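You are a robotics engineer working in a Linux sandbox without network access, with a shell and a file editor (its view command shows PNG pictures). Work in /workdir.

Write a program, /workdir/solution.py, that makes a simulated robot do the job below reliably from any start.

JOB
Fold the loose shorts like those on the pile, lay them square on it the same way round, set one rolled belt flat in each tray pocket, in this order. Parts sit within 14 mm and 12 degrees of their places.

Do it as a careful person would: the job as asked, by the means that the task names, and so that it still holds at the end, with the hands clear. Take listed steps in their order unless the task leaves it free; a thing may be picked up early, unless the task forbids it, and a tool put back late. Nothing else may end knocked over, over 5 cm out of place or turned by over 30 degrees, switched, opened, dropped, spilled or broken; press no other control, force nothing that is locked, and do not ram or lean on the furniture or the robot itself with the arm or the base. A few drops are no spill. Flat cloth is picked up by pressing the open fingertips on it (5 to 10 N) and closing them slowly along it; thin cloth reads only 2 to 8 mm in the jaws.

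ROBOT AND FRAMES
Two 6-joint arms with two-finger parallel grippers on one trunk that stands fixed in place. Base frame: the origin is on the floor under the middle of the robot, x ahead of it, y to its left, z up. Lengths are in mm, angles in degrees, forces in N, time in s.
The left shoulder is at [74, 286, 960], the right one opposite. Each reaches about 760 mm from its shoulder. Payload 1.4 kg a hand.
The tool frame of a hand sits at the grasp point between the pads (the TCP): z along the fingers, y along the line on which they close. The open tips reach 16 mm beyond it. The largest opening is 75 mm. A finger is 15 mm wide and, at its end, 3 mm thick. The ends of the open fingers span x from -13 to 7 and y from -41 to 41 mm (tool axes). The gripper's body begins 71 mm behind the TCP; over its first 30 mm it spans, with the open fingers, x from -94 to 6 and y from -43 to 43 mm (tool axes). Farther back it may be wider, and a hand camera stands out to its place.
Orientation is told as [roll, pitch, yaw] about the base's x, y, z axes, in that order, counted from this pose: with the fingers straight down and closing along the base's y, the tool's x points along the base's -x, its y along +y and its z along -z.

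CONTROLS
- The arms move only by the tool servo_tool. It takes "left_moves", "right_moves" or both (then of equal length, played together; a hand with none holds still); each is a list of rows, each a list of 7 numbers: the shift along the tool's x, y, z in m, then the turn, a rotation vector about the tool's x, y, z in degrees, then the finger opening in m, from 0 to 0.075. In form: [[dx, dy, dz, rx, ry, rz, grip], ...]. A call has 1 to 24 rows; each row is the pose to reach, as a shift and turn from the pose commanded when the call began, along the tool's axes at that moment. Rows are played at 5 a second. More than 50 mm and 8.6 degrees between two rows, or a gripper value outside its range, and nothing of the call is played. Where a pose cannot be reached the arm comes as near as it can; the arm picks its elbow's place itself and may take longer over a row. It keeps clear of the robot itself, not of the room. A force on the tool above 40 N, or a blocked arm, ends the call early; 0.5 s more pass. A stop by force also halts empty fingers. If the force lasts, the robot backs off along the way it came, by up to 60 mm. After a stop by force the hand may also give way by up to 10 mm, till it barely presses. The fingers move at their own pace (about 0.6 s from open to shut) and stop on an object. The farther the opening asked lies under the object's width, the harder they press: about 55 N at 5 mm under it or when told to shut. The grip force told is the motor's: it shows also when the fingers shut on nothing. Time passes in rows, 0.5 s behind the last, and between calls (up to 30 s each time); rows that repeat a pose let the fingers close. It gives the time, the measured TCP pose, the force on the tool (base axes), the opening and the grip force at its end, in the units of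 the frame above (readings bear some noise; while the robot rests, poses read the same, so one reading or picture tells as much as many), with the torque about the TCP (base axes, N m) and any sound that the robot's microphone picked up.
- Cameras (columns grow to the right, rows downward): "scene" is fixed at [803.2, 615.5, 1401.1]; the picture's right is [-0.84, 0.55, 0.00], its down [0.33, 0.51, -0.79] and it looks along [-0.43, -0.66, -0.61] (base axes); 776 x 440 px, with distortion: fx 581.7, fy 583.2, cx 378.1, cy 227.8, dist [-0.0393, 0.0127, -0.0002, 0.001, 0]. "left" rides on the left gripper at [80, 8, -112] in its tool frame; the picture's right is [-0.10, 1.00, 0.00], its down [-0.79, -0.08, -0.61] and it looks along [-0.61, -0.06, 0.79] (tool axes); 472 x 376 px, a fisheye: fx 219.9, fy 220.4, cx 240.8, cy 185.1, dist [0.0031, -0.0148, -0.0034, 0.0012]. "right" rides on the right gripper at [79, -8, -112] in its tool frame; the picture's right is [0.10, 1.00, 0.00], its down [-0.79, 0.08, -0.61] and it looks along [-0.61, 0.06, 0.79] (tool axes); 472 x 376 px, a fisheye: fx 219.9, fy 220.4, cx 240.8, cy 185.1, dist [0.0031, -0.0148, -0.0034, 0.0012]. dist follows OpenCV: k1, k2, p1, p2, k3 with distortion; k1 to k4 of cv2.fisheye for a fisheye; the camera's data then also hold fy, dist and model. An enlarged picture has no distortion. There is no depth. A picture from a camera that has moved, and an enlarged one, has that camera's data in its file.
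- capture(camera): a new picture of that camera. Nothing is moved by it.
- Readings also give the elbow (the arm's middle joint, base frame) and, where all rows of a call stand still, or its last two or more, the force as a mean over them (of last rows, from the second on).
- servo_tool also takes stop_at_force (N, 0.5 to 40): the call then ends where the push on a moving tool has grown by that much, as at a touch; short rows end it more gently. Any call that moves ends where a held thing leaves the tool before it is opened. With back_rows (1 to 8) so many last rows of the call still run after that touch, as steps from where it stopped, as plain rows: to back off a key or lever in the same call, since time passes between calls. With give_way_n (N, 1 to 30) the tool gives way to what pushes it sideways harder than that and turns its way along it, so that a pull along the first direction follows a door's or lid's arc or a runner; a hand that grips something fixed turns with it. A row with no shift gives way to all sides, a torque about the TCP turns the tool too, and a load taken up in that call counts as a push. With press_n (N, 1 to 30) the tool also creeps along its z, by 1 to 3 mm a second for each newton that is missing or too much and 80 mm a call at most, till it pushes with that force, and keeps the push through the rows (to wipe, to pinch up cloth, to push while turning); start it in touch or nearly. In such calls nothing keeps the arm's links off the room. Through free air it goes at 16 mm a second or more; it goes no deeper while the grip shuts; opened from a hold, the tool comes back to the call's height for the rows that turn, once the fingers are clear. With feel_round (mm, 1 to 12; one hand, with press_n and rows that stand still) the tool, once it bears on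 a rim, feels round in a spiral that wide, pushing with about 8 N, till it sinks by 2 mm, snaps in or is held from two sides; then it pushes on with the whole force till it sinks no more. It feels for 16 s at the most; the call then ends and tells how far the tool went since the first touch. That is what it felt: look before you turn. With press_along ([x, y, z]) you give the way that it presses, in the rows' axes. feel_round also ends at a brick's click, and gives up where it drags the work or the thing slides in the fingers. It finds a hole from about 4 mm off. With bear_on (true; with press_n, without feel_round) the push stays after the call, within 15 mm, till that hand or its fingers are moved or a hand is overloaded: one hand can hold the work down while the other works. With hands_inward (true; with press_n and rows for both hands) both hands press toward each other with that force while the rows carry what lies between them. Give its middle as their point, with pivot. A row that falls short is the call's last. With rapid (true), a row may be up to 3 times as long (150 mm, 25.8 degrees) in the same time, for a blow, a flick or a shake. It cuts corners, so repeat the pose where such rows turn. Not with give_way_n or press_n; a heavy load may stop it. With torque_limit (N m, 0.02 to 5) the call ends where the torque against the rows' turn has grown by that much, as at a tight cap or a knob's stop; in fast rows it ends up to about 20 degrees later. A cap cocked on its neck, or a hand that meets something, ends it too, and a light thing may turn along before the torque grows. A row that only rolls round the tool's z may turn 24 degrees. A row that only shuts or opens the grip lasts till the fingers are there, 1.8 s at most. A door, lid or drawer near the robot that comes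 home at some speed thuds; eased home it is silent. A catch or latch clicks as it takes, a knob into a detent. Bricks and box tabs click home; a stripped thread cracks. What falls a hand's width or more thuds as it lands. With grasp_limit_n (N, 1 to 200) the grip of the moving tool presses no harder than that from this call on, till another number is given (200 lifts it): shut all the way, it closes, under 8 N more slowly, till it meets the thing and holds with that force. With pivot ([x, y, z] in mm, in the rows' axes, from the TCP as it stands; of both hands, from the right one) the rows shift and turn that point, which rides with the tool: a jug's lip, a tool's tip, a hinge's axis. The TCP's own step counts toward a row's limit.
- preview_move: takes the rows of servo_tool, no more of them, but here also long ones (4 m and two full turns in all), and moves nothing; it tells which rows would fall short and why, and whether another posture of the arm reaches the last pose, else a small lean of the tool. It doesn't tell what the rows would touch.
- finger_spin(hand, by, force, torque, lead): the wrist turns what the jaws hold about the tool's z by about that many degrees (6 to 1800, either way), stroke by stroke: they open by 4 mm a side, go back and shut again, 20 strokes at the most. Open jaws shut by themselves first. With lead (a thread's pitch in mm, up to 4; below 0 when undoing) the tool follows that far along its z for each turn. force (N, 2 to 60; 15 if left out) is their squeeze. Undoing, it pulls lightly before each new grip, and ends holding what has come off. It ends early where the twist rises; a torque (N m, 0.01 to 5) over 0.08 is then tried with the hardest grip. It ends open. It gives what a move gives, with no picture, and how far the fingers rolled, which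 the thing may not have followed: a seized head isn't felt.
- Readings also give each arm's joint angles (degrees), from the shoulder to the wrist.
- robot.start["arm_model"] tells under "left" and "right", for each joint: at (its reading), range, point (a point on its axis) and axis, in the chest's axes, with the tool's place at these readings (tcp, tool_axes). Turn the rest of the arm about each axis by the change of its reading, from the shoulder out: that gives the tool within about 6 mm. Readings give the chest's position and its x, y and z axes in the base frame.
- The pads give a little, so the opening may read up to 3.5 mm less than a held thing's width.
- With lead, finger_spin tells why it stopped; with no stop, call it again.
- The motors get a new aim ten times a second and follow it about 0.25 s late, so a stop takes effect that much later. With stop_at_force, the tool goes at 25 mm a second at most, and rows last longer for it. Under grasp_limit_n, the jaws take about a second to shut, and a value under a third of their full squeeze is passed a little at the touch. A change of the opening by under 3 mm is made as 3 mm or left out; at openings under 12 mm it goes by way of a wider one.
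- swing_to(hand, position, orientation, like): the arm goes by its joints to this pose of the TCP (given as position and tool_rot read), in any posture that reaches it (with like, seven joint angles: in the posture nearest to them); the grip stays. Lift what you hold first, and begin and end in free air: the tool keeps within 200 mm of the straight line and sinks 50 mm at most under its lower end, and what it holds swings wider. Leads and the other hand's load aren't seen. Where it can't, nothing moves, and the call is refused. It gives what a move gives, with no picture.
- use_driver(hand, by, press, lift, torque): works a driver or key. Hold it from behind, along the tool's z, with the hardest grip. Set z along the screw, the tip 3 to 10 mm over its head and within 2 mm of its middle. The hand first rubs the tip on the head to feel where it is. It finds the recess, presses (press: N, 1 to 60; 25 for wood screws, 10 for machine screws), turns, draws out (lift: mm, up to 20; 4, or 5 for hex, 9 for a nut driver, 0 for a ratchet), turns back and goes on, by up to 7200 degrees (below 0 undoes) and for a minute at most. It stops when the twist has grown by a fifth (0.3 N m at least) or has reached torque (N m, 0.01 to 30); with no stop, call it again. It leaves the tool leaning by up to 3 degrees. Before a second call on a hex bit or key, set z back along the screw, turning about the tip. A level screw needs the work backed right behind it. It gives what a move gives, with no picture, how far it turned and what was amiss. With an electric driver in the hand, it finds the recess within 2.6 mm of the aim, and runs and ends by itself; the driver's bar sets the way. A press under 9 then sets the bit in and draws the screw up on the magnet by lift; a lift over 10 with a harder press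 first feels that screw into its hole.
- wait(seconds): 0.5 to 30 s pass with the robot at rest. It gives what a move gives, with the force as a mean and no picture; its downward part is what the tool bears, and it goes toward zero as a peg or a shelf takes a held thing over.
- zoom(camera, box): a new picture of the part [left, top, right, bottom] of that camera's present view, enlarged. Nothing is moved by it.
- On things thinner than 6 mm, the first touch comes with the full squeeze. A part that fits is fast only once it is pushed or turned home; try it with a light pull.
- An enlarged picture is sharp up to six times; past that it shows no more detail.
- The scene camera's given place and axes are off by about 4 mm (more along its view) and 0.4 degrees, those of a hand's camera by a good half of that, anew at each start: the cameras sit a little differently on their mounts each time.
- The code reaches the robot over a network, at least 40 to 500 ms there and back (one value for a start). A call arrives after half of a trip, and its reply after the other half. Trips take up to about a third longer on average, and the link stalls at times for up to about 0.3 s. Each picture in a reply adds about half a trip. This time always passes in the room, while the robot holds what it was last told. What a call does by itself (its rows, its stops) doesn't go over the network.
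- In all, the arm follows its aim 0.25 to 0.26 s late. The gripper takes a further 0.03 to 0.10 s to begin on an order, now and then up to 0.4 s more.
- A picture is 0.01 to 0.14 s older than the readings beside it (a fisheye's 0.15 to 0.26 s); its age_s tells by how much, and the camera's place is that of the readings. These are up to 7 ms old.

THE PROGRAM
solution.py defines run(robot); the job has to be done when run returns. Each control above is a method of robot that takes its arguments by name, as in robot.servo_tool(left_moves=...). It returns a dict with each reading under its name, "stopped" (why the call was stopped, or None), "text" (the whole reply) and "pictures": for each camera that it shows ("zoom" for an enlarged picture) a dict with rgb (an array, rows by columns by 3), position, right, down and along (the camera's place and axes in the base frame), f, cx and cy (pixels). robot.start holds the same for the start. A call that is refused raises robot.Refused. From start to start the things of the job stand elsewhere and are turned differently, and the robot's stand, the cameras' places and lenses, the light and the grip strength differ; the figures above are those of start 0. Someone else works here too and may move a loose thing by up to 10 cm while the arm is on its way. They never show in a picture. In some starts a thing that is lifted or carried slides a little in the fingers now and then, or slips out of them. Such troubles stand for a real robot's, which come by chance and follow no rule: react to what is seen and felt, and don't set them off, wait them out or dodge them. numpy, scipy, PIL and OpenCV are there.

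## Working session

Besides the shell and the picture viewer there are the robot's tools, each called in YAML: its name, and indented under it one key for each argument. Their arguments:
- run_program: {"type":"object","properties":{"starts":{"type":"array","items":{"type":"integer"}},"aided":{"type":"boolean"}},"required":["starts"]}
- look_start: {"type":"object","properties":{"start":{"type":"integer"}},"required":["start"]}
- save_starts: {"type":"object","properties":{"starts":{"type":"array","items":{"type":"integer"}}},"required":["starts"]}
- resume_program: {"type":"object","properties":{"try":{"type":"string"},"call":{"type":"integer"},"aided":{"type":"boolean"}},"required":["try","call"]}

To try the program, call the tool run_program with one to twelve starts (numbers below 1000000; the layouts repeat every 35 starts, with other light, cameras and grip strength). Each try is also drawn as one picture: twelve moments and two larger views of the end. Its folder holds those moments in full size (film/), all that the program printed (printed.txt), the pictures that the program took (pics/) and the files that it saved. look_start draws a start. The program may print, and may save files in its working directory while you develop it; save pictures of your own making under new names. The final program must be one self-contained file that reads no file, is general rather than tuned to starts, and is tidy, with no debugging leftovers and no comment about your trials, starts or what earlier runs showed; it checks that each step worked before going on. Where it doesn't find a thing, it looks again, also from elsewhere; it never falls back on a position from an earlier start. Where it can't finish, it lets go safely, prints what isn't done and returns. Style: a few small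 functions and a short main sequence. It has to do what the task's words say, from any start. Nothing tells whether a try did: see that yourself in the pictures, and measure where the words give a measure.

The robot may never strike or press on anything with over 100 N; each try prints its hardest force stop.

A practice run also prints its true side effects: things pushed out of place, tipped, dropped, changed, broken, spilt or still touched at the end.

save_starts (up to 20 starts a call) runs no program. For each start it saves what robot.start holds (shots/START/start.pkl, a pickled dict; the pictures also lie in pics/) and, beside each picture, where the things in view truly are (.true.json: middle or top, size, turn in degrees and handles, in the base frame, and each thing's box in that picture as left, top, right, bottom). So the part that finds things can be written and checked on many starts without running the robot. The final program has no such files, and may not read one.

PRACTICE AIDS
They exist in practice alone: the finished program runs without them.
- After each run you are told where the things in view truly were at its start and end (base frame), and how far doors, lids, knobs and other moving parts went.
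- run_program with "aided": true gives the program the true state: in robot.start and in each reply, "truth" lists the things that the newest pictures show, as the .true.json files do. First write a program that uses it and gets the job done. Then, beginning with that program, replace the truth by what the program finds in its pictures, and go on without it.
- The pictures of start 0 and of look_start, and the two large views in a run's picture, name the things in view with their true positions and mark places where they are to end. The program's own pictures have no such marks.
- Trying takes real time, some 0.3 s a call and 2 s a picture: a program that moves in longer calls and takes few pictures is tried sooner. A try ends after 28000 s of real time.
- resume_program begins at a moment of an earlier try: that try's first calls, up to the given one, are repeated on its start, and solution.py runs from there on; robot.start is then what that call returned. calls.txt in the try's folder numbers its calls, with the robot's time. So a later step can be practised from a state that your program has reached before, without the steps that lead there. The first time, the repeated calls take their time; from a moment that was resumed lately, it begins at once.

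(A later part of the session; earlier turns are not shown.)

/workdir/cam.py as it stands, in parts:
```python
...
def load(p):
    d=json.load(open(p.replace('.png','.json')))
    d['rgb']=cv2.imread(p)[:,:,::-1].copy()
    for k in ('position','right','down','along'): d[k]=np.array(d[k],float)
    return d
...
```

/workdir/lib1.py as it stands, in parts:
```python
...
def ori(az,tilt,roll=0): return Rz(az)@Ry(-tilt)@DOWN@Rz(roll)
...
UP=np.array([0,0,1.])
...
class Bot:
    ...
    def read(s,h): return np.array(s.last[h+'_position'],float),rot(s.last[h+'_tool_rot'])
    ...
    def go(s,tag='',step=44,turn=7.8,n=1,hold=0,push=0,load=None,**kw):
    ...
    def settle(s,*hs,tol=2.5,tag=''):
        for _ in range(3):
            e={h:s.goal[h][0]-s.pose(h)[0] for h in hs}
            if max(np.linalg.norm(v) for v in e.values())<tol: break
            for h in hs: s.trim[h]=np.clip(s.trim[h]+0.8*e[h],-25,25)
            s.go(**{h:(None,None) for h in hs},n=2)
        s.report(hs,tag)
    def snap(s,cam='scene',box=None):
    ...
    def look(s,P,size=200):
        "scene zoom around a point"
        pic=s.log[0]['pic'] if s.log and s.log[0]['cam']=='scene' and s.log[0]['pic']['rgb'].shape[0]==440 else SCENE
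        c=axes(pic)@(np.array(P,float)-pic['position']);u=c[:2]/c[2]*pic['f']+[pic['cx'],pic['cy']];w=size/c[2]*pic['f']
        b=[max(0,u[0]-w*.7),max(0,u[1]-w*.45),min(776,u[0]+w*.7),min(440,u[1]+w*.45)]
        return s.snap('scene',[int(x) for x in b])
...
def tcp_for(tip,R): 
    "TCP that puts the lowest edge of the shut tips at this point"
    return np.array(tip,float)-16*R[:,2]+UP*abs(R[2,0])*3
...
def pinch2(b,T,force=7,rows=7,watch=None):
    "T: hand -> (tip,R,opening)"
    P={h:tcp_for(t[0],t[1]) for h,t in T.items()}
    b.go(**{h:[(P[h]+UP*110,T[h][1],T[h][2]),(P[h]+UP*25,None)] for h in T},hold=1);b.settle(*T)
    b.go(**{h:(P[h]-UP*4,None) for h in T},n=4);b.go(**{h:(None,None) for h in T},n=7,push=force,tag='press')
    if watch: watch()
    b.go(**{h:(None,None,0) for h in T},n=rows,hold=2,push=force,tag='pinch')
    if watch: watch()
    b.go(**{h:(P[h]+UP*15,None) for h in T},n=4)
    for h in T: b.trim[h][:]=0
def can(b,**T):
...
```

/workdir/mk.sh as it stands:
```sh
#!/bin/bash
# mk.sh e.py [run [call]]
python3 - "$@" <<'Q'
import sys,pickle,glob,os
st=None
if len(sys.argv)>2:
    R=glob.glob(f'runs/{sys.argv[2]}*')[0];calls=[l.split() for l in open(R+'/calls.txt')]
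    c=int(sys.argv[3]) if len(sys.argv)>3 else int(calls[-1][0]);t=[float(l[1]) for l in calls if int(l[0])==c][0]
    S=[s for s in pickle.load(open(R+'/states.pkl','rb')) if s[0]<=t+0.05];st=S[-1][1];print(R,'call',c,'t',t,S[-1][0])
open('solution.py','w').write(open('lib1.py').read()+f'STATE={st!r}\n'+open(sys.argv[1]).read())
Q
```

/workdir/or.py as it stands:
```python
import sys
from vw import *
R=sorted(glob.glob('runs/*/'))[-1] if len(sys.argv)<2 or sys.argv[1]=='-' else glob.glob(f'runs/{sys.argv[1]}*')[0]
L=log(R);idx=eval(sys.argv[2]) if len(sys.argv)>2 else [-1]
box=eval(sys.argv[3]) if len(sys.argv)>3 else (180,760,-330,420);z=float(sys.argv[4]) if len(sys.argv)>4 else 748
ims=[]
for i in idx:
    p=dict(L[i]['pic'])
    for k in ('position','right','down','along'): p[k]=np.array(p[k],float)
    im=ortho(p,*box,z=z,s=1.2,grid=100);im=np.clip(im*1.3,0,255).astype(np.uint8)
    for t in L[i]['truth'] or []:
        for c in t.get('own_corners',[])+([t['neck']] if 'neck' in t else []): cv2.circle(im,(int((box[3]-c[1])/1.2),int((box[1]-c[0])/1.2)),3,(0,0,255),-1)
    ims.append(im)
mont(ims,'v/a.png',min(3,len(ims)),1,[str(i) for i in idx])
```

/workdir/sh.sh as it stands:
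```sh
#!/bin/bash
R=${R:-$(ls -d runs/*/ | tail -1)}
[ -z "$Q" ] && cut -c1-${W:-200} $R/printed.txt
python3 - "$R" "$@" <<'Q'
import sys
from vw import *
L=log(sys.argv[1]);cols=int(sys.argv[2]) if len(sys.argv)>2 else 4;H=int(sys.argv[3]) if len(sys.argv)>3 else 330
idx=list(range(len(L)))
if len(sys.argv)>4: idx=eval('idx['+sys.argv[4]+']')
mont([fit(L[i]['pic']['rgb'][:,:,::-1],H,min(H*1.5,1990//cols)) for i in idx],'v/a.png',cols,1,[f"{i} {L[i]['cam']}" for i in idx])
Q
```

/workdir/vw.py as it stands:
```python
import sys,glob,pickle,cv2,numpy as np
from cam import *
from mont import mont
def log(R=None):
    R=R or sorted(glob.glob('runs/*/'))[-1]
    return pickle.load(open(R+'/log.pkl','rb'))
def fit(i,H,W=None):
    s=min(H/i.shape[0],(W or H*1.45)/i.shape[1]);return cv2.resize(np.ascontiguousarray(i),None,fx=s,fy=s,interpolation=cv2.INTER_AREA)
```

View /workdir/v/a.png

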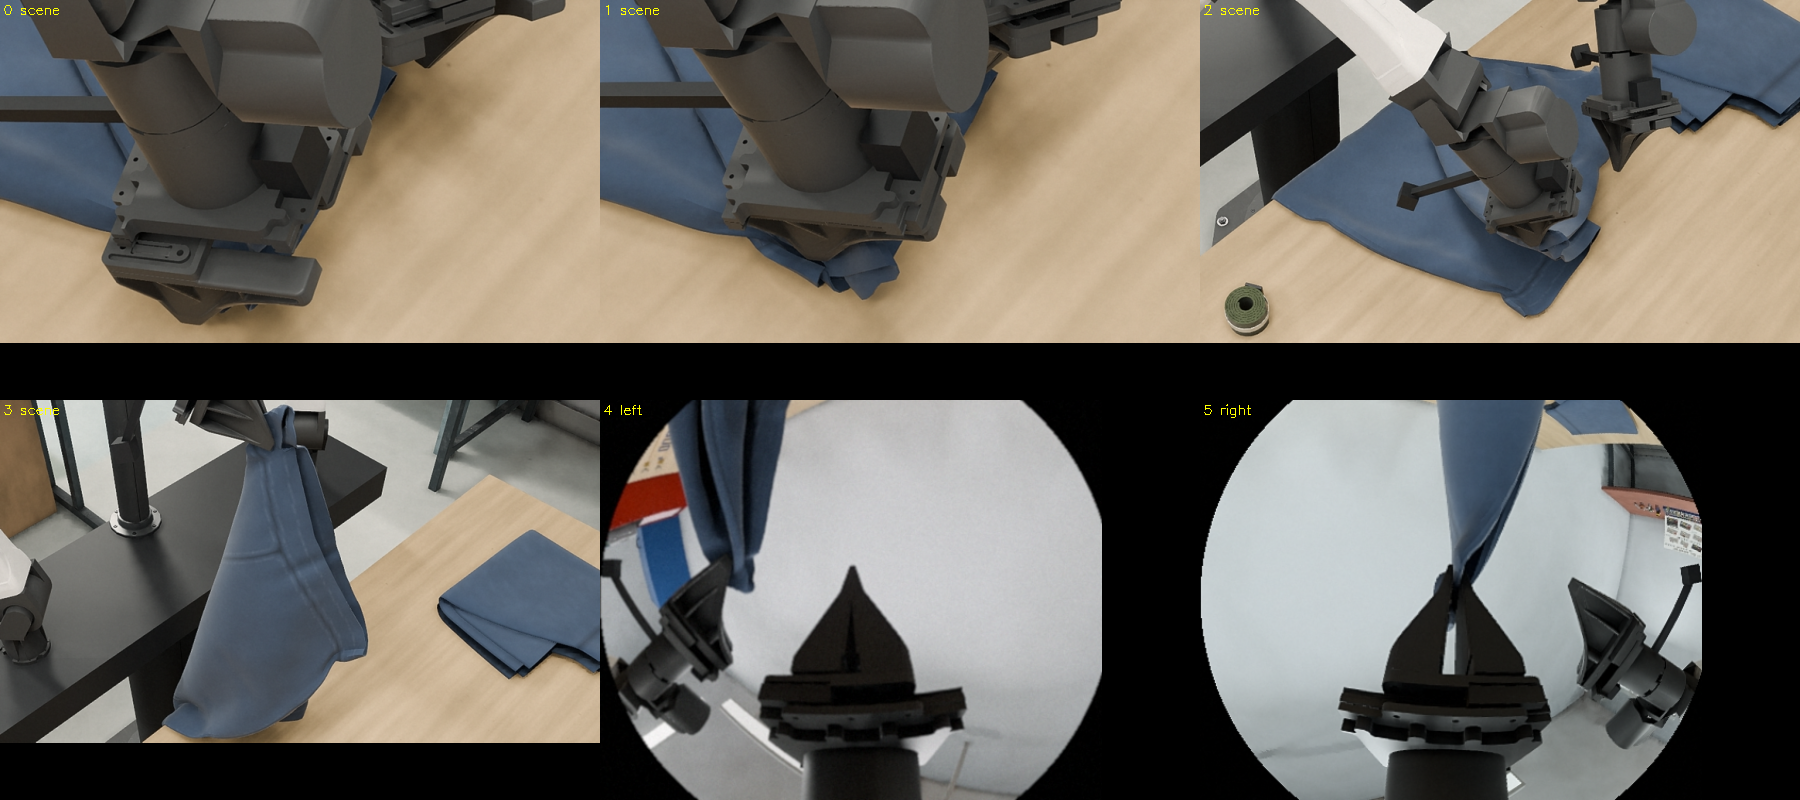

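```bash
cd /workdir; cat > e21.py <<'Q'
def run(robot):
    b=Bot(robot)
    yc=30;X=660
    b.load['left']=1.8;b.load['right']=1.8
    def both(x,z,t): return ([x,yc+180,z],ori(-15,t)),([x,yc-180,z],ori(15,t,-75))
    P=[both(300,1260,75),both(200,1235,70),both(420,990,35),both(X-30,790,35),both(X,762,35)]
    b.go(left=[([420,130,1380],ori(-35,95)),P[0][0],P[1][0]],right=[([380,-90,1200],ori(30,70,-45)),P[0][1],P[1][1]],step=30)
    b.go(left=[p[0] for p in P[2:]],right=[p[1] for p in P[2:]],step=35,load=0,hold=1,tag='laid')
    b.go(right=(None,None,25),n=1,hold=1)
    b.go(right=[([X+15,yc-178,850],None),([380,-380,1000],ori(10,15,-30))])
    b.look([450,yc,740],600)
    B=b.T[2];A=b.T[3];M=(A+B)/2
    H=np.array([275,yc+275,742.])
    for az,t in ((70,40),(60,40),(50,45)):
        print(az,can(b,right=[([330,50,850],ori(50,25)),(H+UP*60,ori(az,t)),(H+UP*12,ori(az,t))])[:300])
Q
./mk.sh e21.py 024 30
```

```text
runs/024_start5 call 30 t 60.1 60.1
```

resume_program:
  try: "024_start5"
  call: 30
  aided: true

```text
start 5: the program ran to its end; ended at 77 s after 8 calls; force stops 0; side effects: work shorts is still touched; picture: runs/035_start5/film.png
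truly, at the start (base frame, mm): blue work shorts middle [489.0, 44.0, 773.0], its own corners (two of the hem, then the upper outer ends) [[443.0, 60.0, 741.0], [441.0, -54.0, 741.0], [548.0, -76.0, 747.0], [583.0, 44.0, 742.0]], the middle of its top edge [511.0, -30.0, 741.0], 18% lying open; orange tray middle [680.0, -356.0, 751.0], turned -85.0 degrees; rolled belt middle [352.0, -369.0, 758.0], turned -151.0 degrees; rolled belt middle [323.0, -481.0, 758.0], turned -66.0 degrees; rolled belt middle [530.0, -169.0, 758.0], turned -95.0 degrees; rolled belt middle [359.0, -256.0, 758.0], turned -165.0 degrees; clip body middle [320.0, -560.0, 759.0], turned -86.0 degrees; clip body middle [405.0, -564.0, 759.0], turned -97.0 degrees; clip body middle [490.0, -568.0, 759.0], turned -81.0 degrees; lot tag middle [565.0, -560.0, 759.0], turned -82.0 degrees
truly, at the end (base frame, mm): blue work shorts middle [437.0, 29.0, 743.0], its own corners (two of the hem, then the upper outer ends) [[209.0, 300.0, 723.0], [209.0, -257.0, 746.0], [667.0, -154.0, 756.0], [665.0, 198.0, 753.0]], the middle of its top edge [655.0, 27.0, 742.0], 89% lying open; orange tray middle [680.0, -356.0, 751.0], turned -85.0 degrees; rolled belt middle [352.0, -369.0, 758.0], turned -151.0 degrees; rolled belt middle [323.0, -481.0, 758.0], turned -66.0 degrees; rolled belt middle [519.0, -452.0, 758.0], turned -128.0 degrees; rolled belt middle [428.0, -453.0, 758.0], turned 165.0 degrees; folded work shorts middle [523.0, 420.0, 748.0], turned -95.0 degrees; folded work shorts middle [532.0, 429.0, 764.0], turned -93.0 degrees; clip body middle [405.0, -564.0, 759.0], turned -97.0 degrees; clip body middle [320.0, -560.0, 759.0], turned -86.0 degrees; clip body middle [490.0,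 -568.0, 759.0], turned -81.0 degrees; lot tag middle [565.0, -560.0, 759.0], turned -82.0 degrees
laid t=69.9 l p=[655.8 203.4 762.3] e=[-4.2 -6.6  0.3] re=[-1.2  0.8 -0.8] F=[-11.7, 1.1, 0.5] w=2.6 q=[ 8 65 55 22 85 -6]
laid t=69.9 r p=[ 652.7 -136.6  763.7] e=[-7.3 13.4  1.7] re=[1.1 0.7 0.7] F=[-5.9, 0.0, 1.4] w=1.8 q=[ 19  65  61  19  92 -69]
   T [[209, 300, 723], [209, -257, 746], [667, -154, 756], [665, 198, 753]] neck [655.0, 27.0, 742.0] open 0.89 top 772.0
70 right hand would fall short: row 2, 3 (row 2: the arm would meet the other arm; short by 132.0 mm and 12.0 degrees; no clear posture reaches the last pose from here; it does with the tool turned by [13.0, 4.0, 7.0] degrees about the base axes)
60 right hand would fall short: row 2, 3 (row 2: the arm would meet the other arm; short by 139.0 mm and 9.0 degrees; no clear posture reaches the last pose from here; it does with the tool turned by [13.0, 1.0, 7.0] degrees about the base axes)
50 right hand would fall short: row 2, 3 (row 2: the arm would meet the other arm; short by 138.0 mm and 10.0 degrees; no clear posture reaches the last pose from here; it does with the tool turned by [13.0, -2.0, 7.0] degrees about the base axes)
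```

```bash
cd /workdir; python3 or.py
```

```text
(no output)
```

View /workdir/v/a.png

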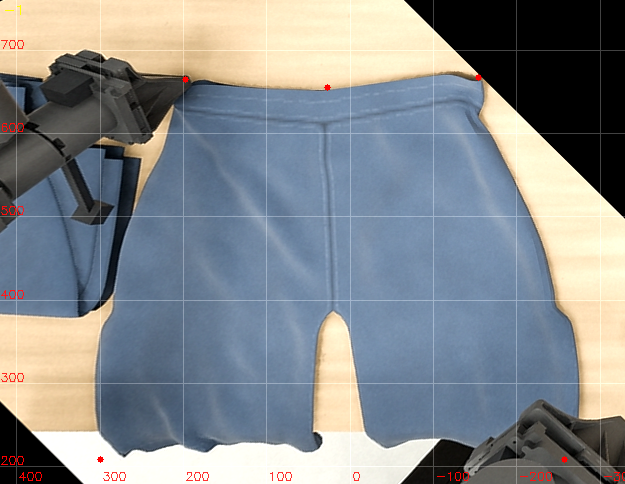

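```bash
cd /workdir; cat > e22.py <<'Q'
def arc(P,Q,H,R0,R1,n=6):
    w=Rot.from_matrix(R0.T@R1).as_rotvec();out=[]
    for u in np.arange(1,n+1)/n:
        k=(1-np.cos(u*np.pi))/2;R=R0@Rot.from_rotvec(w*k).as_matrix()
        out.append((tcp_for(P+(Q-P)*k+UP*H*np.sin(u*np.pi),R),R))
    return out
def run(robot):
    b=Bot(robot);b.look([450,30,740],600)
    B=b.T[2].copy();A=b.T[3].copy();B[:2]+=[-12,8];B[2]=765
    path=arc(A,B,140,ori(-15,35),ori(-37,66))
    b.go(left=path,step=25,hold=1,tag='over')
    b.go(left=(None,None,25),n=1,hold=1)
    b.go(left=[(path[-1][0]+[-20,15,80],None),([450,330,1000],ori(0,25))])
    b.look([450,30,740],600)
    H=b.T[0].copy();H[2]=742;R=ori(55,50)
    H[:2]+=[2,-22]
    pinch2(b,dict(right=(H,R,45)));b.look(H,200)
    Q=b.T[1].copy();Q[:2]=[225,-250];Q[2]=765
    path=arc(H,Q,230,R,ori(55,0),8)
    b.go(right=path[:4],step=30,load=1,tag='half');b.look([450,30,740],600)
    b.go(right=path[4:],step=30,load=0,hold=1,tag='over')
    b.go(right=(None,None,25),n=1,hold=1)
    b.go(right=[(path[-1][0]+[30,0,80],None),([300,-450,1000],ori(0,15))])
    b.look([450,0,740],600)
Q
./mk.sh e22.py 035
```

```text
runs/035_start5 call 38 t 76.5 74.8
```

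resume_program:
  try: "035_start5"
  call: 38
  aided: true

```text
start 5: the program ran to its end; ended at 130 s after 19 calls; force stops 0; side effects: none; picture: runs/036_start5/film.png
truly, at the start (base frame, mm): blue work shorts middle [489.0, 44.0, 773.0], its own corners (two of the hem, then the upper outer ends) [[443.0, 60.0, 741.0], [441.0, -54.0, 741.0], [548.0, -76.0, 747.0], [583.0, 44.0, 742.0]], the middle of its top edge [511.0, -30.0, 741.0], 18% lying open; orange tray middle [680.0, -356.0, 751.0], turned -85.0 degrees; rolled belt middle [352.0, -369.0, 758.0], turned -151.0 degrees; rolled belt middle [323.0, -481.0, 758.0], turned -66.0 degrees; rolled belt middle [530.0, -169.0, 758.0], turned -95.0 degrees; rolled belt middle [359.0, -256.0, 758.0], turned -165.0 degrees; clip body middle [320.0, -560.0, 759.0], turned -86.0 degrees; clip body middle [405.0, -564.0, 759.0], turned -97.0 degrees; clip body middle [490.0, -568.0, 759.0], turned -81.0 degrees; lot tag middle [565.0, -560.0, 759.0], turned -82.0 degrees
truly, at the end (base frame, mm): blue work shorts middle [418.0, -117.0, 747.0], its own corners (two of the hem, then the upper outer ends) [[182.0, -242.0, 728.0], [223.0, -269.0, 703.0], [660.0, -154.0, 753.0], [595.0, -25.0, 764.0]], the middle of its top edge [632.0, 18.0, 761.0], 43% lying open; orange tray middle [680.0, -356.0, 751.0], turned -85.0 degrees; rolled belt middle [352.0, -369.0, 758.0], turned -151.0 degrees; rolled belt middle [323.0, -481.0, 758.0], turned -66.0 degrees; rolled belt middle [519.0, -452.0, 758.0], turned -128.0 degrees; rolled belt middle [428.0, -453.0, 758.0], turned 165.0 degrees; folded work shorts middle [532.0, 429.0, 764.0], turned -93.0 degrees; clip body middle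 [320.0, -560.0, 759.0], turned -86.0 degrees; folded work shorts middle [523.0, 420.0, 748.0], turned -95.0 degrees; clip body middle [405.0, -564.0, 759.0], turned -97.0 degrees; clip body middle [490.0, -568.0, 759.0], turned -81.0 degrees; lot tag middle [565.0, -560.0, 759.0], turned -82.0 degrees
   T [[209, 300, 723], [209, -257, 746], [667, -154, 756], [665, 198, 753]] neck [655.0, 27.0, 742.0] open 0.89 top 772.0
over t=82.8 l p=[ 649.6 -135.1  784.5] e=[ 6.2  2.1 10.2] re=[-0.6 -0.6  1. ] F=[-11.5, 8.9, 7.9] w=2.6 q=[37 84 32 -6 90  0]
   T [[446, 273, 756], [209, -257, 746], [668, -155, 753], [675, -135, 772]] neck [660.0, 23.0, 742.0] open 0.68 top 790.0
press t=100.8 r p=[441.1 240.4 756.9] e=[ 0.2 -0.6  6.3] re=[ 0.2 -0.   0.3] F=[-6.4, -6.7, 9.2] w=43.7 q=[55 73 51  5 90  1]
pinch t=114.0 r p=[443.8 239.7 757.5] e=[ 2.8 -1.2  6.9] re=[ 0.1 -0.3 -0. ] F=[-1.0, -1.7, 7.4] w=6.2 q=[54 73 51  5 91  1]
   T [[452, 259, 770], [209, -257, 746], [668, -155, 752], [678, -128, 773]] neck [660.0, 23.0, 742.0] open 0.68 top 791.0
half t=120.6 r p=[ 332.7    1.3 1001.5] e=[0.  6.4 2.3] re=[ 0.7 -0.3  0.2] F=[-0.1, 0.5, -1.1] w=3.1 q=[47 17 80 57 87 -5]
   T [[343, 29, 1001], [209, -257, 746], [668, -155, 754], [651, -18, 767]] neck [659.0, 24.0, 745.0] open 0.47 top 1004.0
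over t=125.2 r p=[ 227.2 -238.8  783.4] e=[ 2.2 11.2  2.4] re=[ 1.3 -0.8  0.3] F=[1.9, 2.4, -1.2] w=3.1 q=[ 26   8 146  25  90 -27]
   T [[182, -242, 728], [223, -269, 703], [660, -154, 753], [595, -25, 764]] neck [632.0, 18.0, 761.0] open 0.43 top 781.0
```

```bash
cd /workdir; Q=1 ./sh.sh 3 400 1:
```

```text
(no output)
```

View /workdir/v/a.png

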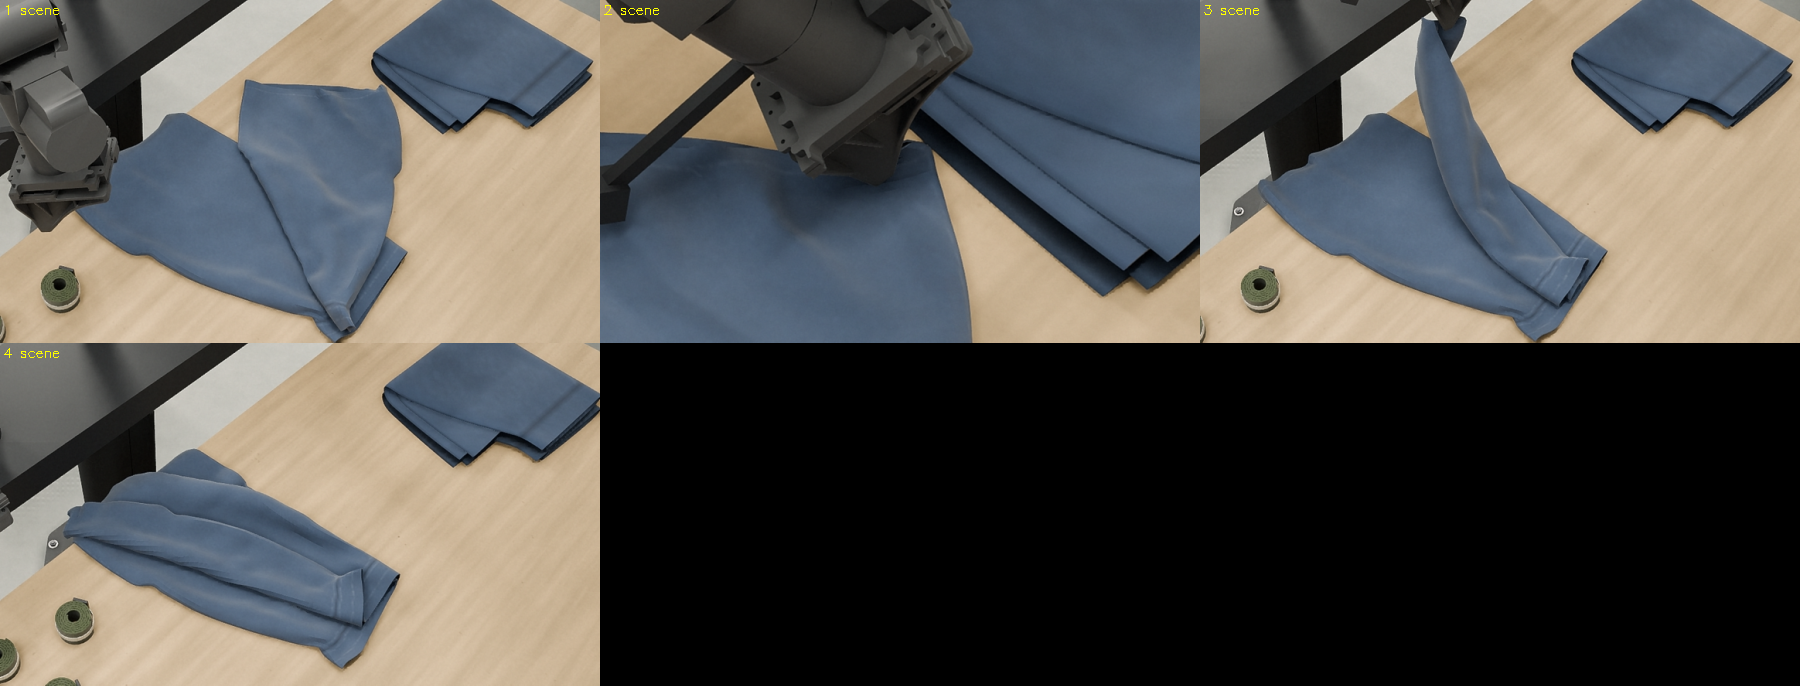

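```bash
cd /workdir; cat > e23.py <<'Q'
def run(robot):
    b=Bot(robot)
    yc=20;X=590
    b.load['left']=1.8;b.load['right']=1.8
    def both(x,z,t,w,a=30): return ([x,yc+w,z],ori(-a,t)),([x,yc-w,z],ori(a,t,-60))
    P=[both(330,1260,75,150),both(290,1235,70,80,40),both(420,990,40,75,35),both(X-30,800,35,75)]
    b.go(left=[([420,130,1380],ori(-35,95)),P[0][0],P[1][0]],right=[([380,-90,1200],ori(30,70,-45)),P[0][1],P[1][1]],step=30,hold=3);b.look([300,yc,1000],500)
    b.go(left=[p[0] for p in P[2:]]+[([X-20,yc+140,800],None)],right=[p[1] for p in P[2:]]+[([X,yc-15,760],None)],step=35,load=0,hold=1,tag='laid')
    b.go(right=(None,None,25),n=1,hold=1)
    b.go(right=[([X+15,yc-30,850],None),([380,-380,1000],ori(10,15,-30))])
    b.look([470,yc,740],400)
    B=b.T[2]
    b.go(left=[([B[0]-10,B[1]+25,790],ori(-20,30)),([B[0]-8,B[1]+22,762],None)],step=25,hold=1,tag='A')
    b.go(left=(None,None,25),n=1,hold=1)
    b.go(left=[([B[0]-15,B[1]+15,830],None,75)],hold=1)
    b.look([B[0],B[1],740],200);b.snap('left')
Q
./mk.sh e23.py 024 30
```

```text
runs/024_start5 call 30 t 60.1 60.1
```

resume_program:
  try: "024_start5"
  call: 30
  aided: true

```text
start 5: the program ran to its end; ended at 84 s after 11 calls; force stops 0; side effects: none; picture: runs/037_start5/film.png
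truly, at the start (base frame, mm): blue work shorts middle [489.0, 44.0, 773.0], its own corners (two of the hem, then the upper outer ends) [[443.0, 60.0, 741.0], [441.0, -54.0, 741.0], [548.0, -76.0, 747.0], [583.0, 44.0, 742.0]], the middle of its top edge [511.0, -30.0, 741.0], 18% lying open; orange tray middle [680.0, -356.0, 751.0], turned -85.0 degrees; rolled belt middle [352.0, -369.0, 758.0], turned -151.0 degrees; rolled belt middle [323.0, -481.0, 758.0], turned -66.0 degrees; rolled belt middle [530.0, -169.0, 758.0], turned -95.0 degrees; rolled belt middle [359.0, -256.0, 758.0], turned -165.0 degrees; clip body middle [320.0, -560.0, 759.0], turned -86.0 degrees; clip body middle [405.0, -564.0, 759.0], turned -97.0 degrees; clip body middle [490.0, -568.0, 759.0], turned -81.0 degrees; lot tag middle [565.0, -560.0, 759.0], turned -82.0 degrees
truly, at the end (base frame, mm): blue work shorts middle [408.0, 31.0, 757.0], its own corners (two of the hem, then the upper outer ends) [[333.0, 120.0, 741.0], [275.0, -62.0, 741.0], [602.0, -56.0, 759.0], [600.0, 26.0, 747.0]], the middle of its top edge [544.0, 64.0, 741.0], 41% lying open; orange tray middle [680.0, -356.0, 751.0], turned -85.0 degrees; rolled belt middle [352.0, -369.0, 758.0], turned -151.0 degrees; rolled belt middle [323.0, -481.0, 758.0], turned -66.0 degrees; rolled belt middle [519.0, -452.0, 758.0], turned -128.0 degrees; rolled belt middle [428.0, -453.0, 758.0], turned 165.0 degrees; clip body middle [405.0, -564.0, 759.0], turned -97.0 degrees; clip body middle [320.0, -560.0, 759.0], turned -86.0 degrees; clip body middle [490.0, -568.0, 759.0], turned -81.0 degrees; lot tag middle [565.0, -560.0, 759.0], turned -82.0 degrees; folded work shorts middle [523.0, 420.0, 748.0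], turned -95.0 degrees; folded work shorts middle [532.0, 429.0, 764.0], turned -93.0 degrees
   T [[347, 145, 778], [273, -66, 773], [296, -68, 1231], [299, 93, 1224]] neck [384.0, 12.0, 1088.0] open 0.16 top 1259.0
laid t=69.8 l p=[569.  159.4 796.5] e=[-1.  -0.6 -3.5] re=[-0.2  0.3  0. ] F=[2.7, -1.0, -1.0] w=2.6 q=[ 14  44  88  10  80 -14]
laid t=69.8 r p=[584.6   9.4 766.1] e=[-5.4  4.4  6.1] re=[ 0.4 -0.2  0. ] F=[-3.3, -3.4, 1.1] w=1.8 q=[ 34  65  60  19  93 -54]
   T [[333, 120, 741], [275, -62, 741], [602, -10, 762], [575, 156, 785]] neck [542.0, 66.0, 742.0] open 0.42 top 812.0
A t=79.0 l p=[596.1  13.7 763.4] e=[2.1 1.7 1.4] re=[-0.   0.1 -0.3] F=[-4.8, 3.2, -0.1] w=2.6 q=[29 74 36 37 94  6]
   T [[333, 120, 741], [275, -62, 741], [602, -56, 759], [600, 26, 747]] neck [544.0, 64.0, 741.0] open 0.41 top 808.0
```

```bash
cd /workdir; Q=1 ./sh.sh 4 400
```

```text
(no output)
```

View /workdir/v/a.png

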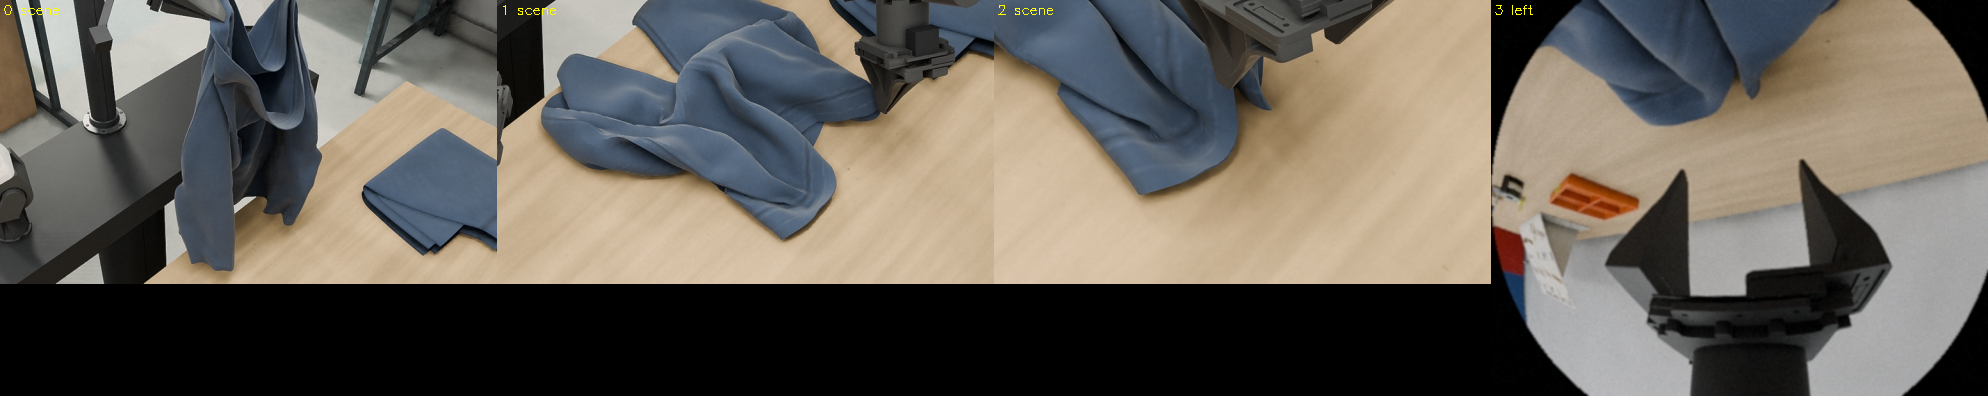

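```bash
cd /workdir; cat >> lib1.py <<'Q'
def arc(P,Q,H,R0,R1,n=6):
    w=Rot.from_matrix(R0.T@R1).as_rotvec();out=[]
    for u in np.arange(1,n+1)/n:
        k=(1-np.cos(u*np.pi))/2;R=R0@Rot.from_rotvec(w*k).as_matrix()
        out.append((tcp_for(P+(Q-P)*k+UP*H*np.sin(u*np.pi),R),R))
    return out
def banked(R,out,rise,w,most=22):
    "R turned about its level heading so that the finger on the side out is lower by rise at opening w"
    y=R[:,1]*np.sign(R[:,1]@out);ax=np.cross(UP,y);ax/=np.linalg.norm(ax)
    a=min(np.radians(most),np.arcsin(min(1,rise/max(w,1e-3))))
    return Rot.from_rotvec(ax*a).as_matrix()@R
def edge2(b,T,force=8,rows=8,watch=None):
    "T: hand -> (tip,R,opening,out,rise)"
    def at(h,w,dz=0):
        tip,R,w0,out,rise=T[h];Q=banked(R,np.array(out,float),rise,w)
        return (tcp_for(np.array(tip,float)+UP*(dz+rise/2),Q),Q,w)
    b.go(**{h:[at(h,T[h][2],110),at(h,T[h][2],30)] for h in T},hold=1);b.settle(*T)
    b.go(**{h:at(h,T[h][2],0) for h in T},n=3);b.go(**{h:(None,None) for h in T},n=6,push=force,tag='press')
    if watch: watch()
    b.go(**{h:[at(h,T[h][2]*u) for u in np.linspace(1,0,rows+1)[1:]] for h in T},hold=2,push=force,tag='pinch')
    if watch: watch()
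    b.go(**{h:at(h,0,20) for h in T},n=4,tag='raise')
    for h in T: b.trim[h][:]=0
Q
cat > e24.py <<'Q'
def run(robot):
    b=Bot(robot)
    M=[580,36,741];A=[588,-114,741]
    RM=ori(-15,30);RA=ori(10,30)
    edge2(b,dict(left=(M,RM,64,[0,1,0],11),right=(A,RA,68,[0,-1,0],13)),watch=lambda:(b.snap('left'),b.snap('right')))
    yc=-20
    def both(x,z,t,w=80): return ([x,yc+w,z],ori(-30,t)),([x,yc-w,z],ori(30,t))
    P=[both(560,860,40),both(420,1100,55),both(330,1240,70)]
    b.go(left=[p[0] for p in P[:1]],right=[p[1] for p in P[:1]],step=30,load=1,tag='up');b.look([450,yc,800],500)
    b.go(left=[p[0] for p in P[1:]],right=[p[1] for p in P[1:]],step=35,load=1.8,hold=4,tag='hang');b.look([330,yc,1000],500)
Q
./mk.sh e24.py 033
```

```text
runs/033_start5 call 42 t 87.9 87.5
```

resume_program:
  try: "033_start5"
  call: 42
  aided: true

```text
start 5: the program ran to its end; ended at 103 s after 10 calls; force stops 1, the hardest at 40 N; side effects: work shorts is still touched; picture: runs/038_start5/film.png
truly, at the start (base frame, mm): blue work shorts middle [489.0, 44.0, 773.0], its own corners (two of the hem, then the upper outer ends) [[443.0, 60.0, 741.0], [441.0, -54.0, 741.0], [548.0, -76.0, 747.0], [583.0, 44.0, 742.0]], the middle of its top edge [511.0, -30.0, 741.0], 18% lying open; orange tray middle [680.0, -356.0, 751.0], turned -85.0 degrees; rolled belt middle [352.0, -369.0, 758.0], turned -151.0 degrees; rolled belt middle [323.0, -481.0, 758.0], turned -66.0 degrees; rolled belt middle [530.0, -169.0, 758.0], turned -95.0 degrees; rolled belt middle [359.0, -256.0, 758.0], turned -165.0 degrees; clip body middle [320.0, -560.0, 759.0], turned -86.0 degrees; clip body middle [405.0, -564.0, 759.0], turned -97.0 degrees;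 clip body middle [490.0, -568.0, 759.0], turned -81.0 degrees; lot tag middle [565.0, -560.0, 759.0], turned -82.0 degrees
truly, at the end (base frame, mm): blue work shorts middle [417.0, -12.0, 740.0], its own corners (two of the hem, then the upper outer ends) [[400.0, 292.0, 754.0], [214.0, -211.0, 642.0], [600.0, -128.0, 741.0], [622.0, -116.0, 759.0]], the middle of its top edge [586.0, 41.0, 749.0], 59% lying open; orange tray middle [680.0, -356.0, 751.0], turned -85.0 degrees; rolled belt middle [352.0, -369.0, 758.0], turned -151.0 degrees; rolled belt middle [323.0, -481.0, 758.0], turned -66.0 degrees; rolled belt middle [519.0, -452.0, 758.0], turned -128.0 degrees; rolled belt middle [428.0, -453.0, 758.0], turned 165.0 degrees; folded work shorts middle [523.0, 420.0, 748.0], turned -95.0 degrees; folded work shorts middle [532.0, 429.0, 764.0], turned -93.0 degrees; lot tag middle [565.0, -560.0, 759.0], turned -82.0 degrees; clip body middle [490.0, -568.0, 759.0], turned -81.0 degrees
press t=98.7 l p=[569.   42.3 753.8] e=[-3.9  1.9 -7.8] re=[0.6 0.4 0.3] F=[3.7, -1.6, 6.0] w=63.7 q=[25 60 66 19 87 13]
press t=98.7 r p=[ 579.9 -117.7  761.4] e=[-0.6  0.3 -1.2] re=[ 0.1 -0.1  0.2] F=[-5.0, 0.3, 10.1] w=67.9 q=[16 57 73 19 85 12]
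   T [[400, 292, 754], [214, -211, 642], [600, -130, 746], [621, -118, 765]] neck [590.0, 51.0, 750.0] open 0.59 top 782.0
pinch t=101.8 l p=[570.3  42.3 756.2] e=[-3.3 -0.8 -4.5] re=[ 0.8  0.5 -0.1] F=[0.9, 0.7, -0.4] w=14.0 q=[21 60 69 15 75 16]
pinch t=101.8 r p=[ 582.1 -125.7  761.1] e=[ 1.1 -5.2 -0.6] re=[-1.  -0.3 -0.2] F=[1.7, 0.1, 0.9] w=16.9 q=[12 58 74 15 74 15]
   !! stopped in row 6 (right hand): the force on the tool passed its limit at 40 N (the readings are from after the stop); the commanded pose is now the measured one ['stopped in row 6 (right hand): the force on the tool passed its limit at 40 N (the readings are from after the stop); the commanded pose is now the me']
   T [[400, 292, 754], [214, -211, 642], [600, -128, 741], [622, -116, 759]] neck [586.0, 41.0, 749.0] open 0.59 top 775.0
```

```bash
cd /workdir; Q=1 ./sh.sh 3 400
```

```text
(no output)
```

View /workdir/v/a.png

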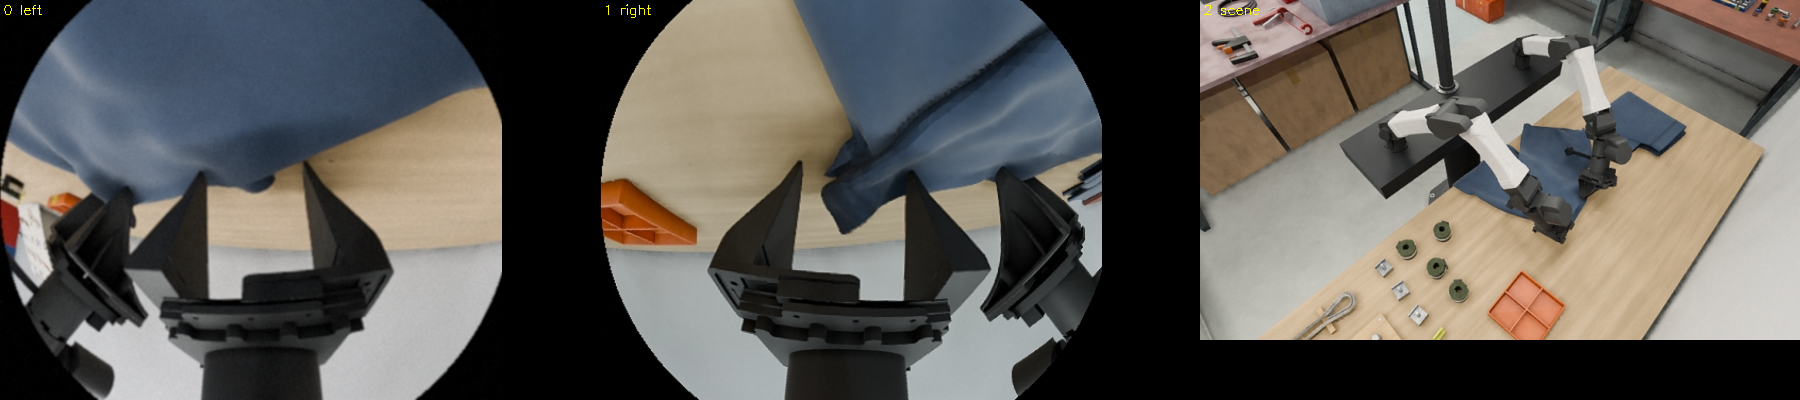

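```bash
cd /workdir; python3 - <<'Q'
s=open('lib1.py').read()
s=s.replace("b.go(**{h:[at(h,T[h][2]*u) for u in np.linspace(1,0,rows+1)[1:]] for h in T},hold=2,push=force,tag='pinch')","b.go(**{h:(None,None,0) for h in T},n=rows,hold=2,push=force,tag='pinch')")
s=s.replace("b.go(**{h:at(h,0,20) for h in T},n=4,tag='raise')","b.go(**{h:at(h,T[h][2],20)[:2] for h in T},n=4,tag='raise')")
open('lib1.py','w').write(s)
Q
sed -i 's/\[0,1,0\],11/[0,1,0],15/; s/\[0,-1,0\],13/[0,-1,0],17/' e24.py; ./mk.sh e24.py 033
```

```text
runs/033_start5 call 42 t 87.9 87.5
```

resume_program:
  try: "033_start5"
  call: 42
  aided: true

```text
start 5: the program ran to its end; ended at 124 s after 16 calls; force stops 0; side effects: work shorts is still touched; picture: runs/039_start5/film.png
truly, at the start (base frame, mm): blue work shorts middle [489.0, 44.0, 773.0], its own corners (two of the hem, then the upper outer ends) [[443.0, 60.0, 741.0], [441.0, -54.0, 741.0], [548.0, -76.0, 747.0], [583.0, 44.0, 742.0]], the middle of its top edge [511.0, -30.0, 741.0], 18% lying open; orange tray middle [680.0, -356.0, 751.0], turned -85.0 degrees; rolled belt middle [352.0, -369.0, 758.0], turned -151.0 degrees; rolled belt middle [323.0, -481.0, 758.0], turned -66.0 degrees; rolled belt middle [530.0, -169.0, 758.0], turned -95.0 degrees; rolled belt middle [359.0, -256.0, 758.0], turned -165.0 degrees; clip body middle [320.0, -560.0, 759.0], turned -86.0 degrees; clip body middle [405.0, -564.0, 759.0], turned -97.0 degrees; clip body middle [490.0, -568.0, 759.0], turned -81.0 degrees; lot tag middle [565.0, -560.0, 759.0], turned -82.0 degrees
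truly, at the end (base frame, mm): blue work shorts middle [327.0, -10.0, 1057.0], its own corners (two of the hem, then the upper outer ends) [[381.0, 11.0, 955.0], [365.0, -87.0, 780.0], [351.0, -83.0, 1255.0], [362.0, -72.0, 1278.0]], the middle of its top edge [346.0, 49.0, 1243.0], 13% lying open; orange tray middle [680.0, -356.0, 751.0], turned -85.0 degrees; rolled belt middle [352.0, -369.0, 758.0], turned -151.0 degrees; rolled belt middle [323.0, -481.0, 758.0], turned -66.0 degrees; rolled belt middle [519.0, -452.0, 758.0], turned -128.0 degrees; rolled belt middle [428.0, -453.0, 758.0], turned 165.0 degrees
press t=99.0 l p=[567.9  42.7 755.3] e=[-5.3  1.5 -8.1] re=[1.1 1.  0.1] F=[-3.8, 2.0, 7.4] w=63.4 q=[24 60 67 19 83 13]
press t=99.0 r p=[ 579.  -119.   763.6] e=[-1.7 -0.2 -0.8] re=[-0.  -0.1  0.4] F=[-0.2, 0.9, 10.5] w=67.6 q=[15 57 74 18 81 13]
   T [[400, 292, 754], [214, -211, 642], [600, -130, 745], [622, -119, 764]] neck [590.0, 52.0, 748.0] open 0.59 top 782.0
pinch t=113.7 l p=[564.1  41.5 752.6] e=[ -9.    0.3 -10.8] re=[ 0.4  2.2 -0.1] F=[2.4, -1.6, 4.8] w=3.4 q=[24 60 67 19 82 14]
pinch t=113.7 r p=[ 575.4 -119.6  759. ] e=[-5.3 -0.8 -5.4] re=[ 0.3  1.  -0. ] F=[-0.5, 0.1, 8.4] w=8.3 q=[15 57 74 18 81 14]
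   T [[405, 290, 754], [214, -211, 642], [598, -121, 749], [620, -112, 760]] neck [584.0, 35.0, 750.0] open 0.59 top 776.0
raise t=117.0 l p=[567.4  37.7 775.9] e=[-5.7 -3.5 -7.5] re=[-0.   1.1 -0.2] F=[-4.1, 1.5, -1.1] w=3.4 q=[24 58 66 21 82 14]
raise t=117.0 r p=[ 575.6 -117.4  773.8] e=[ -5.1   1.4 -10.6] re=[0.9 0.8 0.2] F=[-0.6, 0.4, -1.9] w=3.9 q=[15 55 74 19 80 14]
up t=118.7 l p=[556.7  55.6 853.3] e=[-3.3 -4.4 -6.7] re=[-1.1  0.9 -0.3] F=[-7.3, 2.2, -1.3] w=3.4 q=[25 40 83 13 86 -3]
up t=118.7 r p=[557.8 -93.2 861.6] e=[-2.2  6.8  1.6] re=[ 1.5  0.6 -0.3] F=[3.6, 0.9, -0.1] w=3.9 q=[21 39 84 16 84 -4]
   T [[430, 285, 755], [210, -208, 656], [580, -82, 856], [600, -71, 870]] neck [574.0, 46.0, 850.0] open 0.56 top 885.0
hang t=123.5 l p=[ 329.4   56.3 1243.9] e=[-0.6 -3.7  3.9] re=[-0.8 -0.5 -0.3] F=[0.3, 0.1, -3.1] w=3.4 q=[ 50 -16  83  40 108   6]
hang t=123.5 r p=[ 329.7  -97.9 1244.8] e=[-0.3  2.1  4.8] re=[ 1.4 -0.4 -0.1] F=[1.8, -0.6, -1.4] w=3.9 q=[ 41 -18  83  46 101   6]
   T [[390, 17, 955], [377, -164, 786], [351, -83, 1255], [361, -72, 1278]] neck [346.0, 49.0, 1243.0] open 0.13 top 1290.0
```

```bash
cd /workdir; Q=1 ./sh.sh 4 400 2:
```

```text
(no output)
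```

View /workdir/v/a.png

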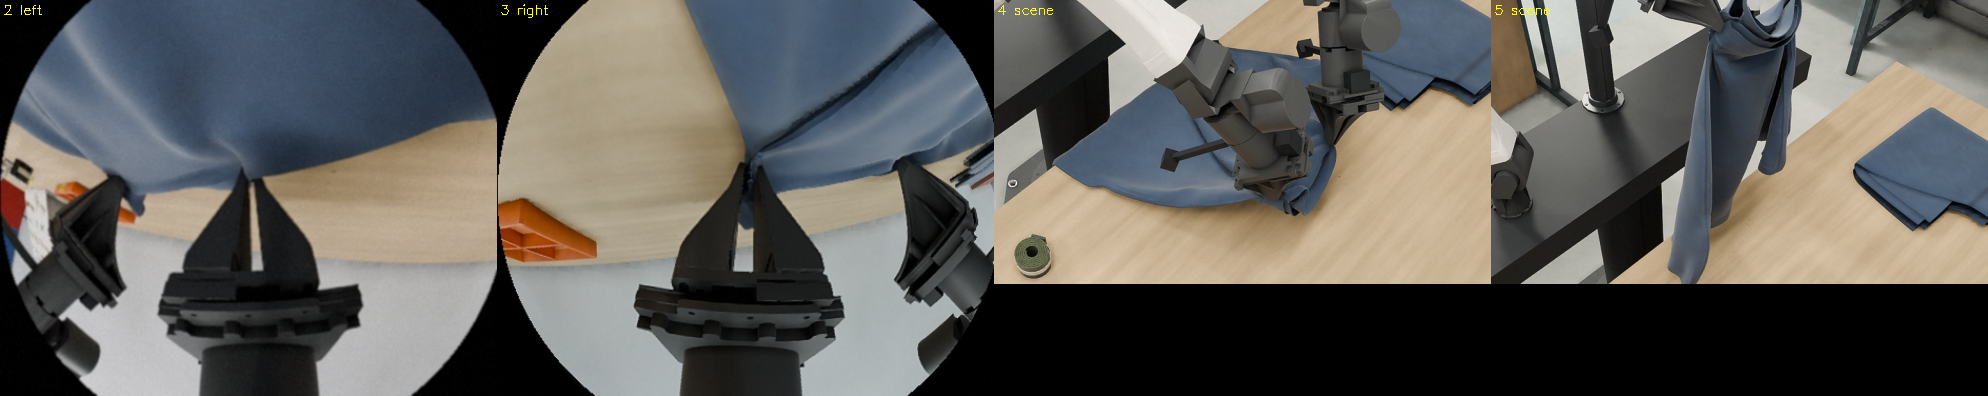

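```bash
cd /workdir; cat > e25.py <<'Q'
def run(robot):
    b=Bot(robot);b.look([450,30,740],600)
    B=b.T[2].copy();A=b.T[3].copy();M=(A+B)/2
    path=[]
    for a in np.radians([20,45,70,90,110,135,160,180]):
        p=M+(A-M)*np.cos(a)+np.array([-125,0,75])*np.sin(a)**.8+UP*12;k=a/np.pi
        p[0]-=10*k;R=ori(-15-22*k,30+0*k if k<.6 else 30+(k-.6)/.4*36);path.append((tcp_for(p,R),R))
    b.go(left=path[:4],step=30,tag='half');b.look([450,30,740],600)
    b.go(left=path[4:],step=30,hold=1,tag='over')
    b.go(left=(None,None,25),n=1,hold=1)
    b.go(left=[(path[-1][0]+[-20,15,80],None),([450,330,1000],ori(0,25))])
    b.look([450,30,740],600)
Q
sed -i 's/np.sin(a)\*\*.8/abs(np.sin(a))**.8/' e25.py; ./mk.sh e25.py 035
```

```text
runs/035_start5 call 38 t 76.5 74.8
```

resume_program:
  try: "035_start5"
  call: 38
  aided: true

```text
start 5: the program ran to its end; ended at 91 s after 7 calls; force stops 0; side effects: none; picture: runs/040_start5/film.png
truly, at the start (base frame, mm): blue work shorts middle [489.0, 44.0, 773.0], its own corners (two of the hem, then the upper outer ends) [[443.0, 60.0, 741.0], [441.0, -54.0, 741.0], [548.0, -76.0, 747.0], [583.0, 44.0, 742.0]], the middle of its top edge [511.0, -30.0, 741.0], 18% lying open; orange tray middle [680.0, -356.0, 751.0], turned -85.0 degrees; rolled belt middle [352.0, -369.0, 758.0], turned -151.0 degrees; rolled belt middle [323.0, -481.0, 758.0], turned -66.0 degrees; rolled belt middle [530.0, -169.0, 758.0], turned -95.0 degrees; rolled belt middle [359.0, -256.0, 758.0], turned -165.0 degrees; clip body middle [320.0, -560.0, 759.0], turned -86.0 degrees; clip body middle [405.0, -564.0, 759.0], turned -97.0 degrees; clip body middle [490.0, -568.0, 759.0], turned -81.0 degrees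; lot tag middle [565.0, -560.0, 759.0], turned -82.0 degrees
truly, at the end (base frame, mm): blue work shorts middle [462.0, -59.0, 749.0], its own corners (two of the hem, then the upper outer ends) [[343.0, 173.0, 756.0], [212.0, -251.0, 749.0], [675.0, -171.0, 756.0], [662.0, -153.0, 763.0]], the middle of its top edge [680.0, 8.0, 744.0], 57% lying open; orange tray middle [680.0, -356.0, 751.0], turned -85.0 degrees; rolled belt middle [352.0, -369.0, 758.0], turned -151.0 degrees; rolled belt middle [323.0, -481.0, 758.0], turned -66.0 degrees; rolled belt middle [519.0, -452.0, 758.0], turned -128.0 degrees; rolled belt middle [428.0, -453.0, 758.0], turned 165.0 degrees; folded work shorts middle [532.0, 429.0, 764.0], turned -93.0 degrees; folded work shorts middle [523.0, 420.0, 748.0], turned -95.0 degrees; clip body middle [405.0, -564.0, 759.0], turned -97.0 degrees; clip body middle [320.0, -560.0, 759.0], turned -86.0 degrees; clip body middle [490.0, -568.0, 759.0], turned -81.0 degrees; lot tag middle [565.0, -560.0, 759.0], turned -82.0 degrees
   T [[209, 300, 723], [209, -257, 746], [667, -154, 756], [665, 198, 753]] neck [655.0, 27.0, 742.0] open 0.89 top 772.0
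half t=80.4 l p=[530.7  25.6 854.7] e=[ 1.9  0.1 -2.2] re=[0.  0.1 0. ] F=[-8.9, 5.9, -0.7] w=2.6 q=[31 46 69 32 92  3]
   T [[208, 304, 725], [209, -257, 746], [667, -150, 758], [538, 27, 843]] neck [655.0, 29.0, 742.0] open 0.74 top 862.0
over t=84.4 l p=[ 651.5 -154.2  816.2] e=[ 6.2 -9.  39. ] re=[-2.9 -3.1  0.3] F=[-8.3, 5.0, 8.5] w=2.6 q=[38 86 23 -2 91  0]
   T [[343, 173, 756], [212, -251, 749], [675, -171, 756], [662, -153, 763]] neck [680.0, 8.0, 744.0] open 0.57 top 781.0
```

```bash
cd /workdir; python3 or.py - [1,2]
```

```text
(no output)
```

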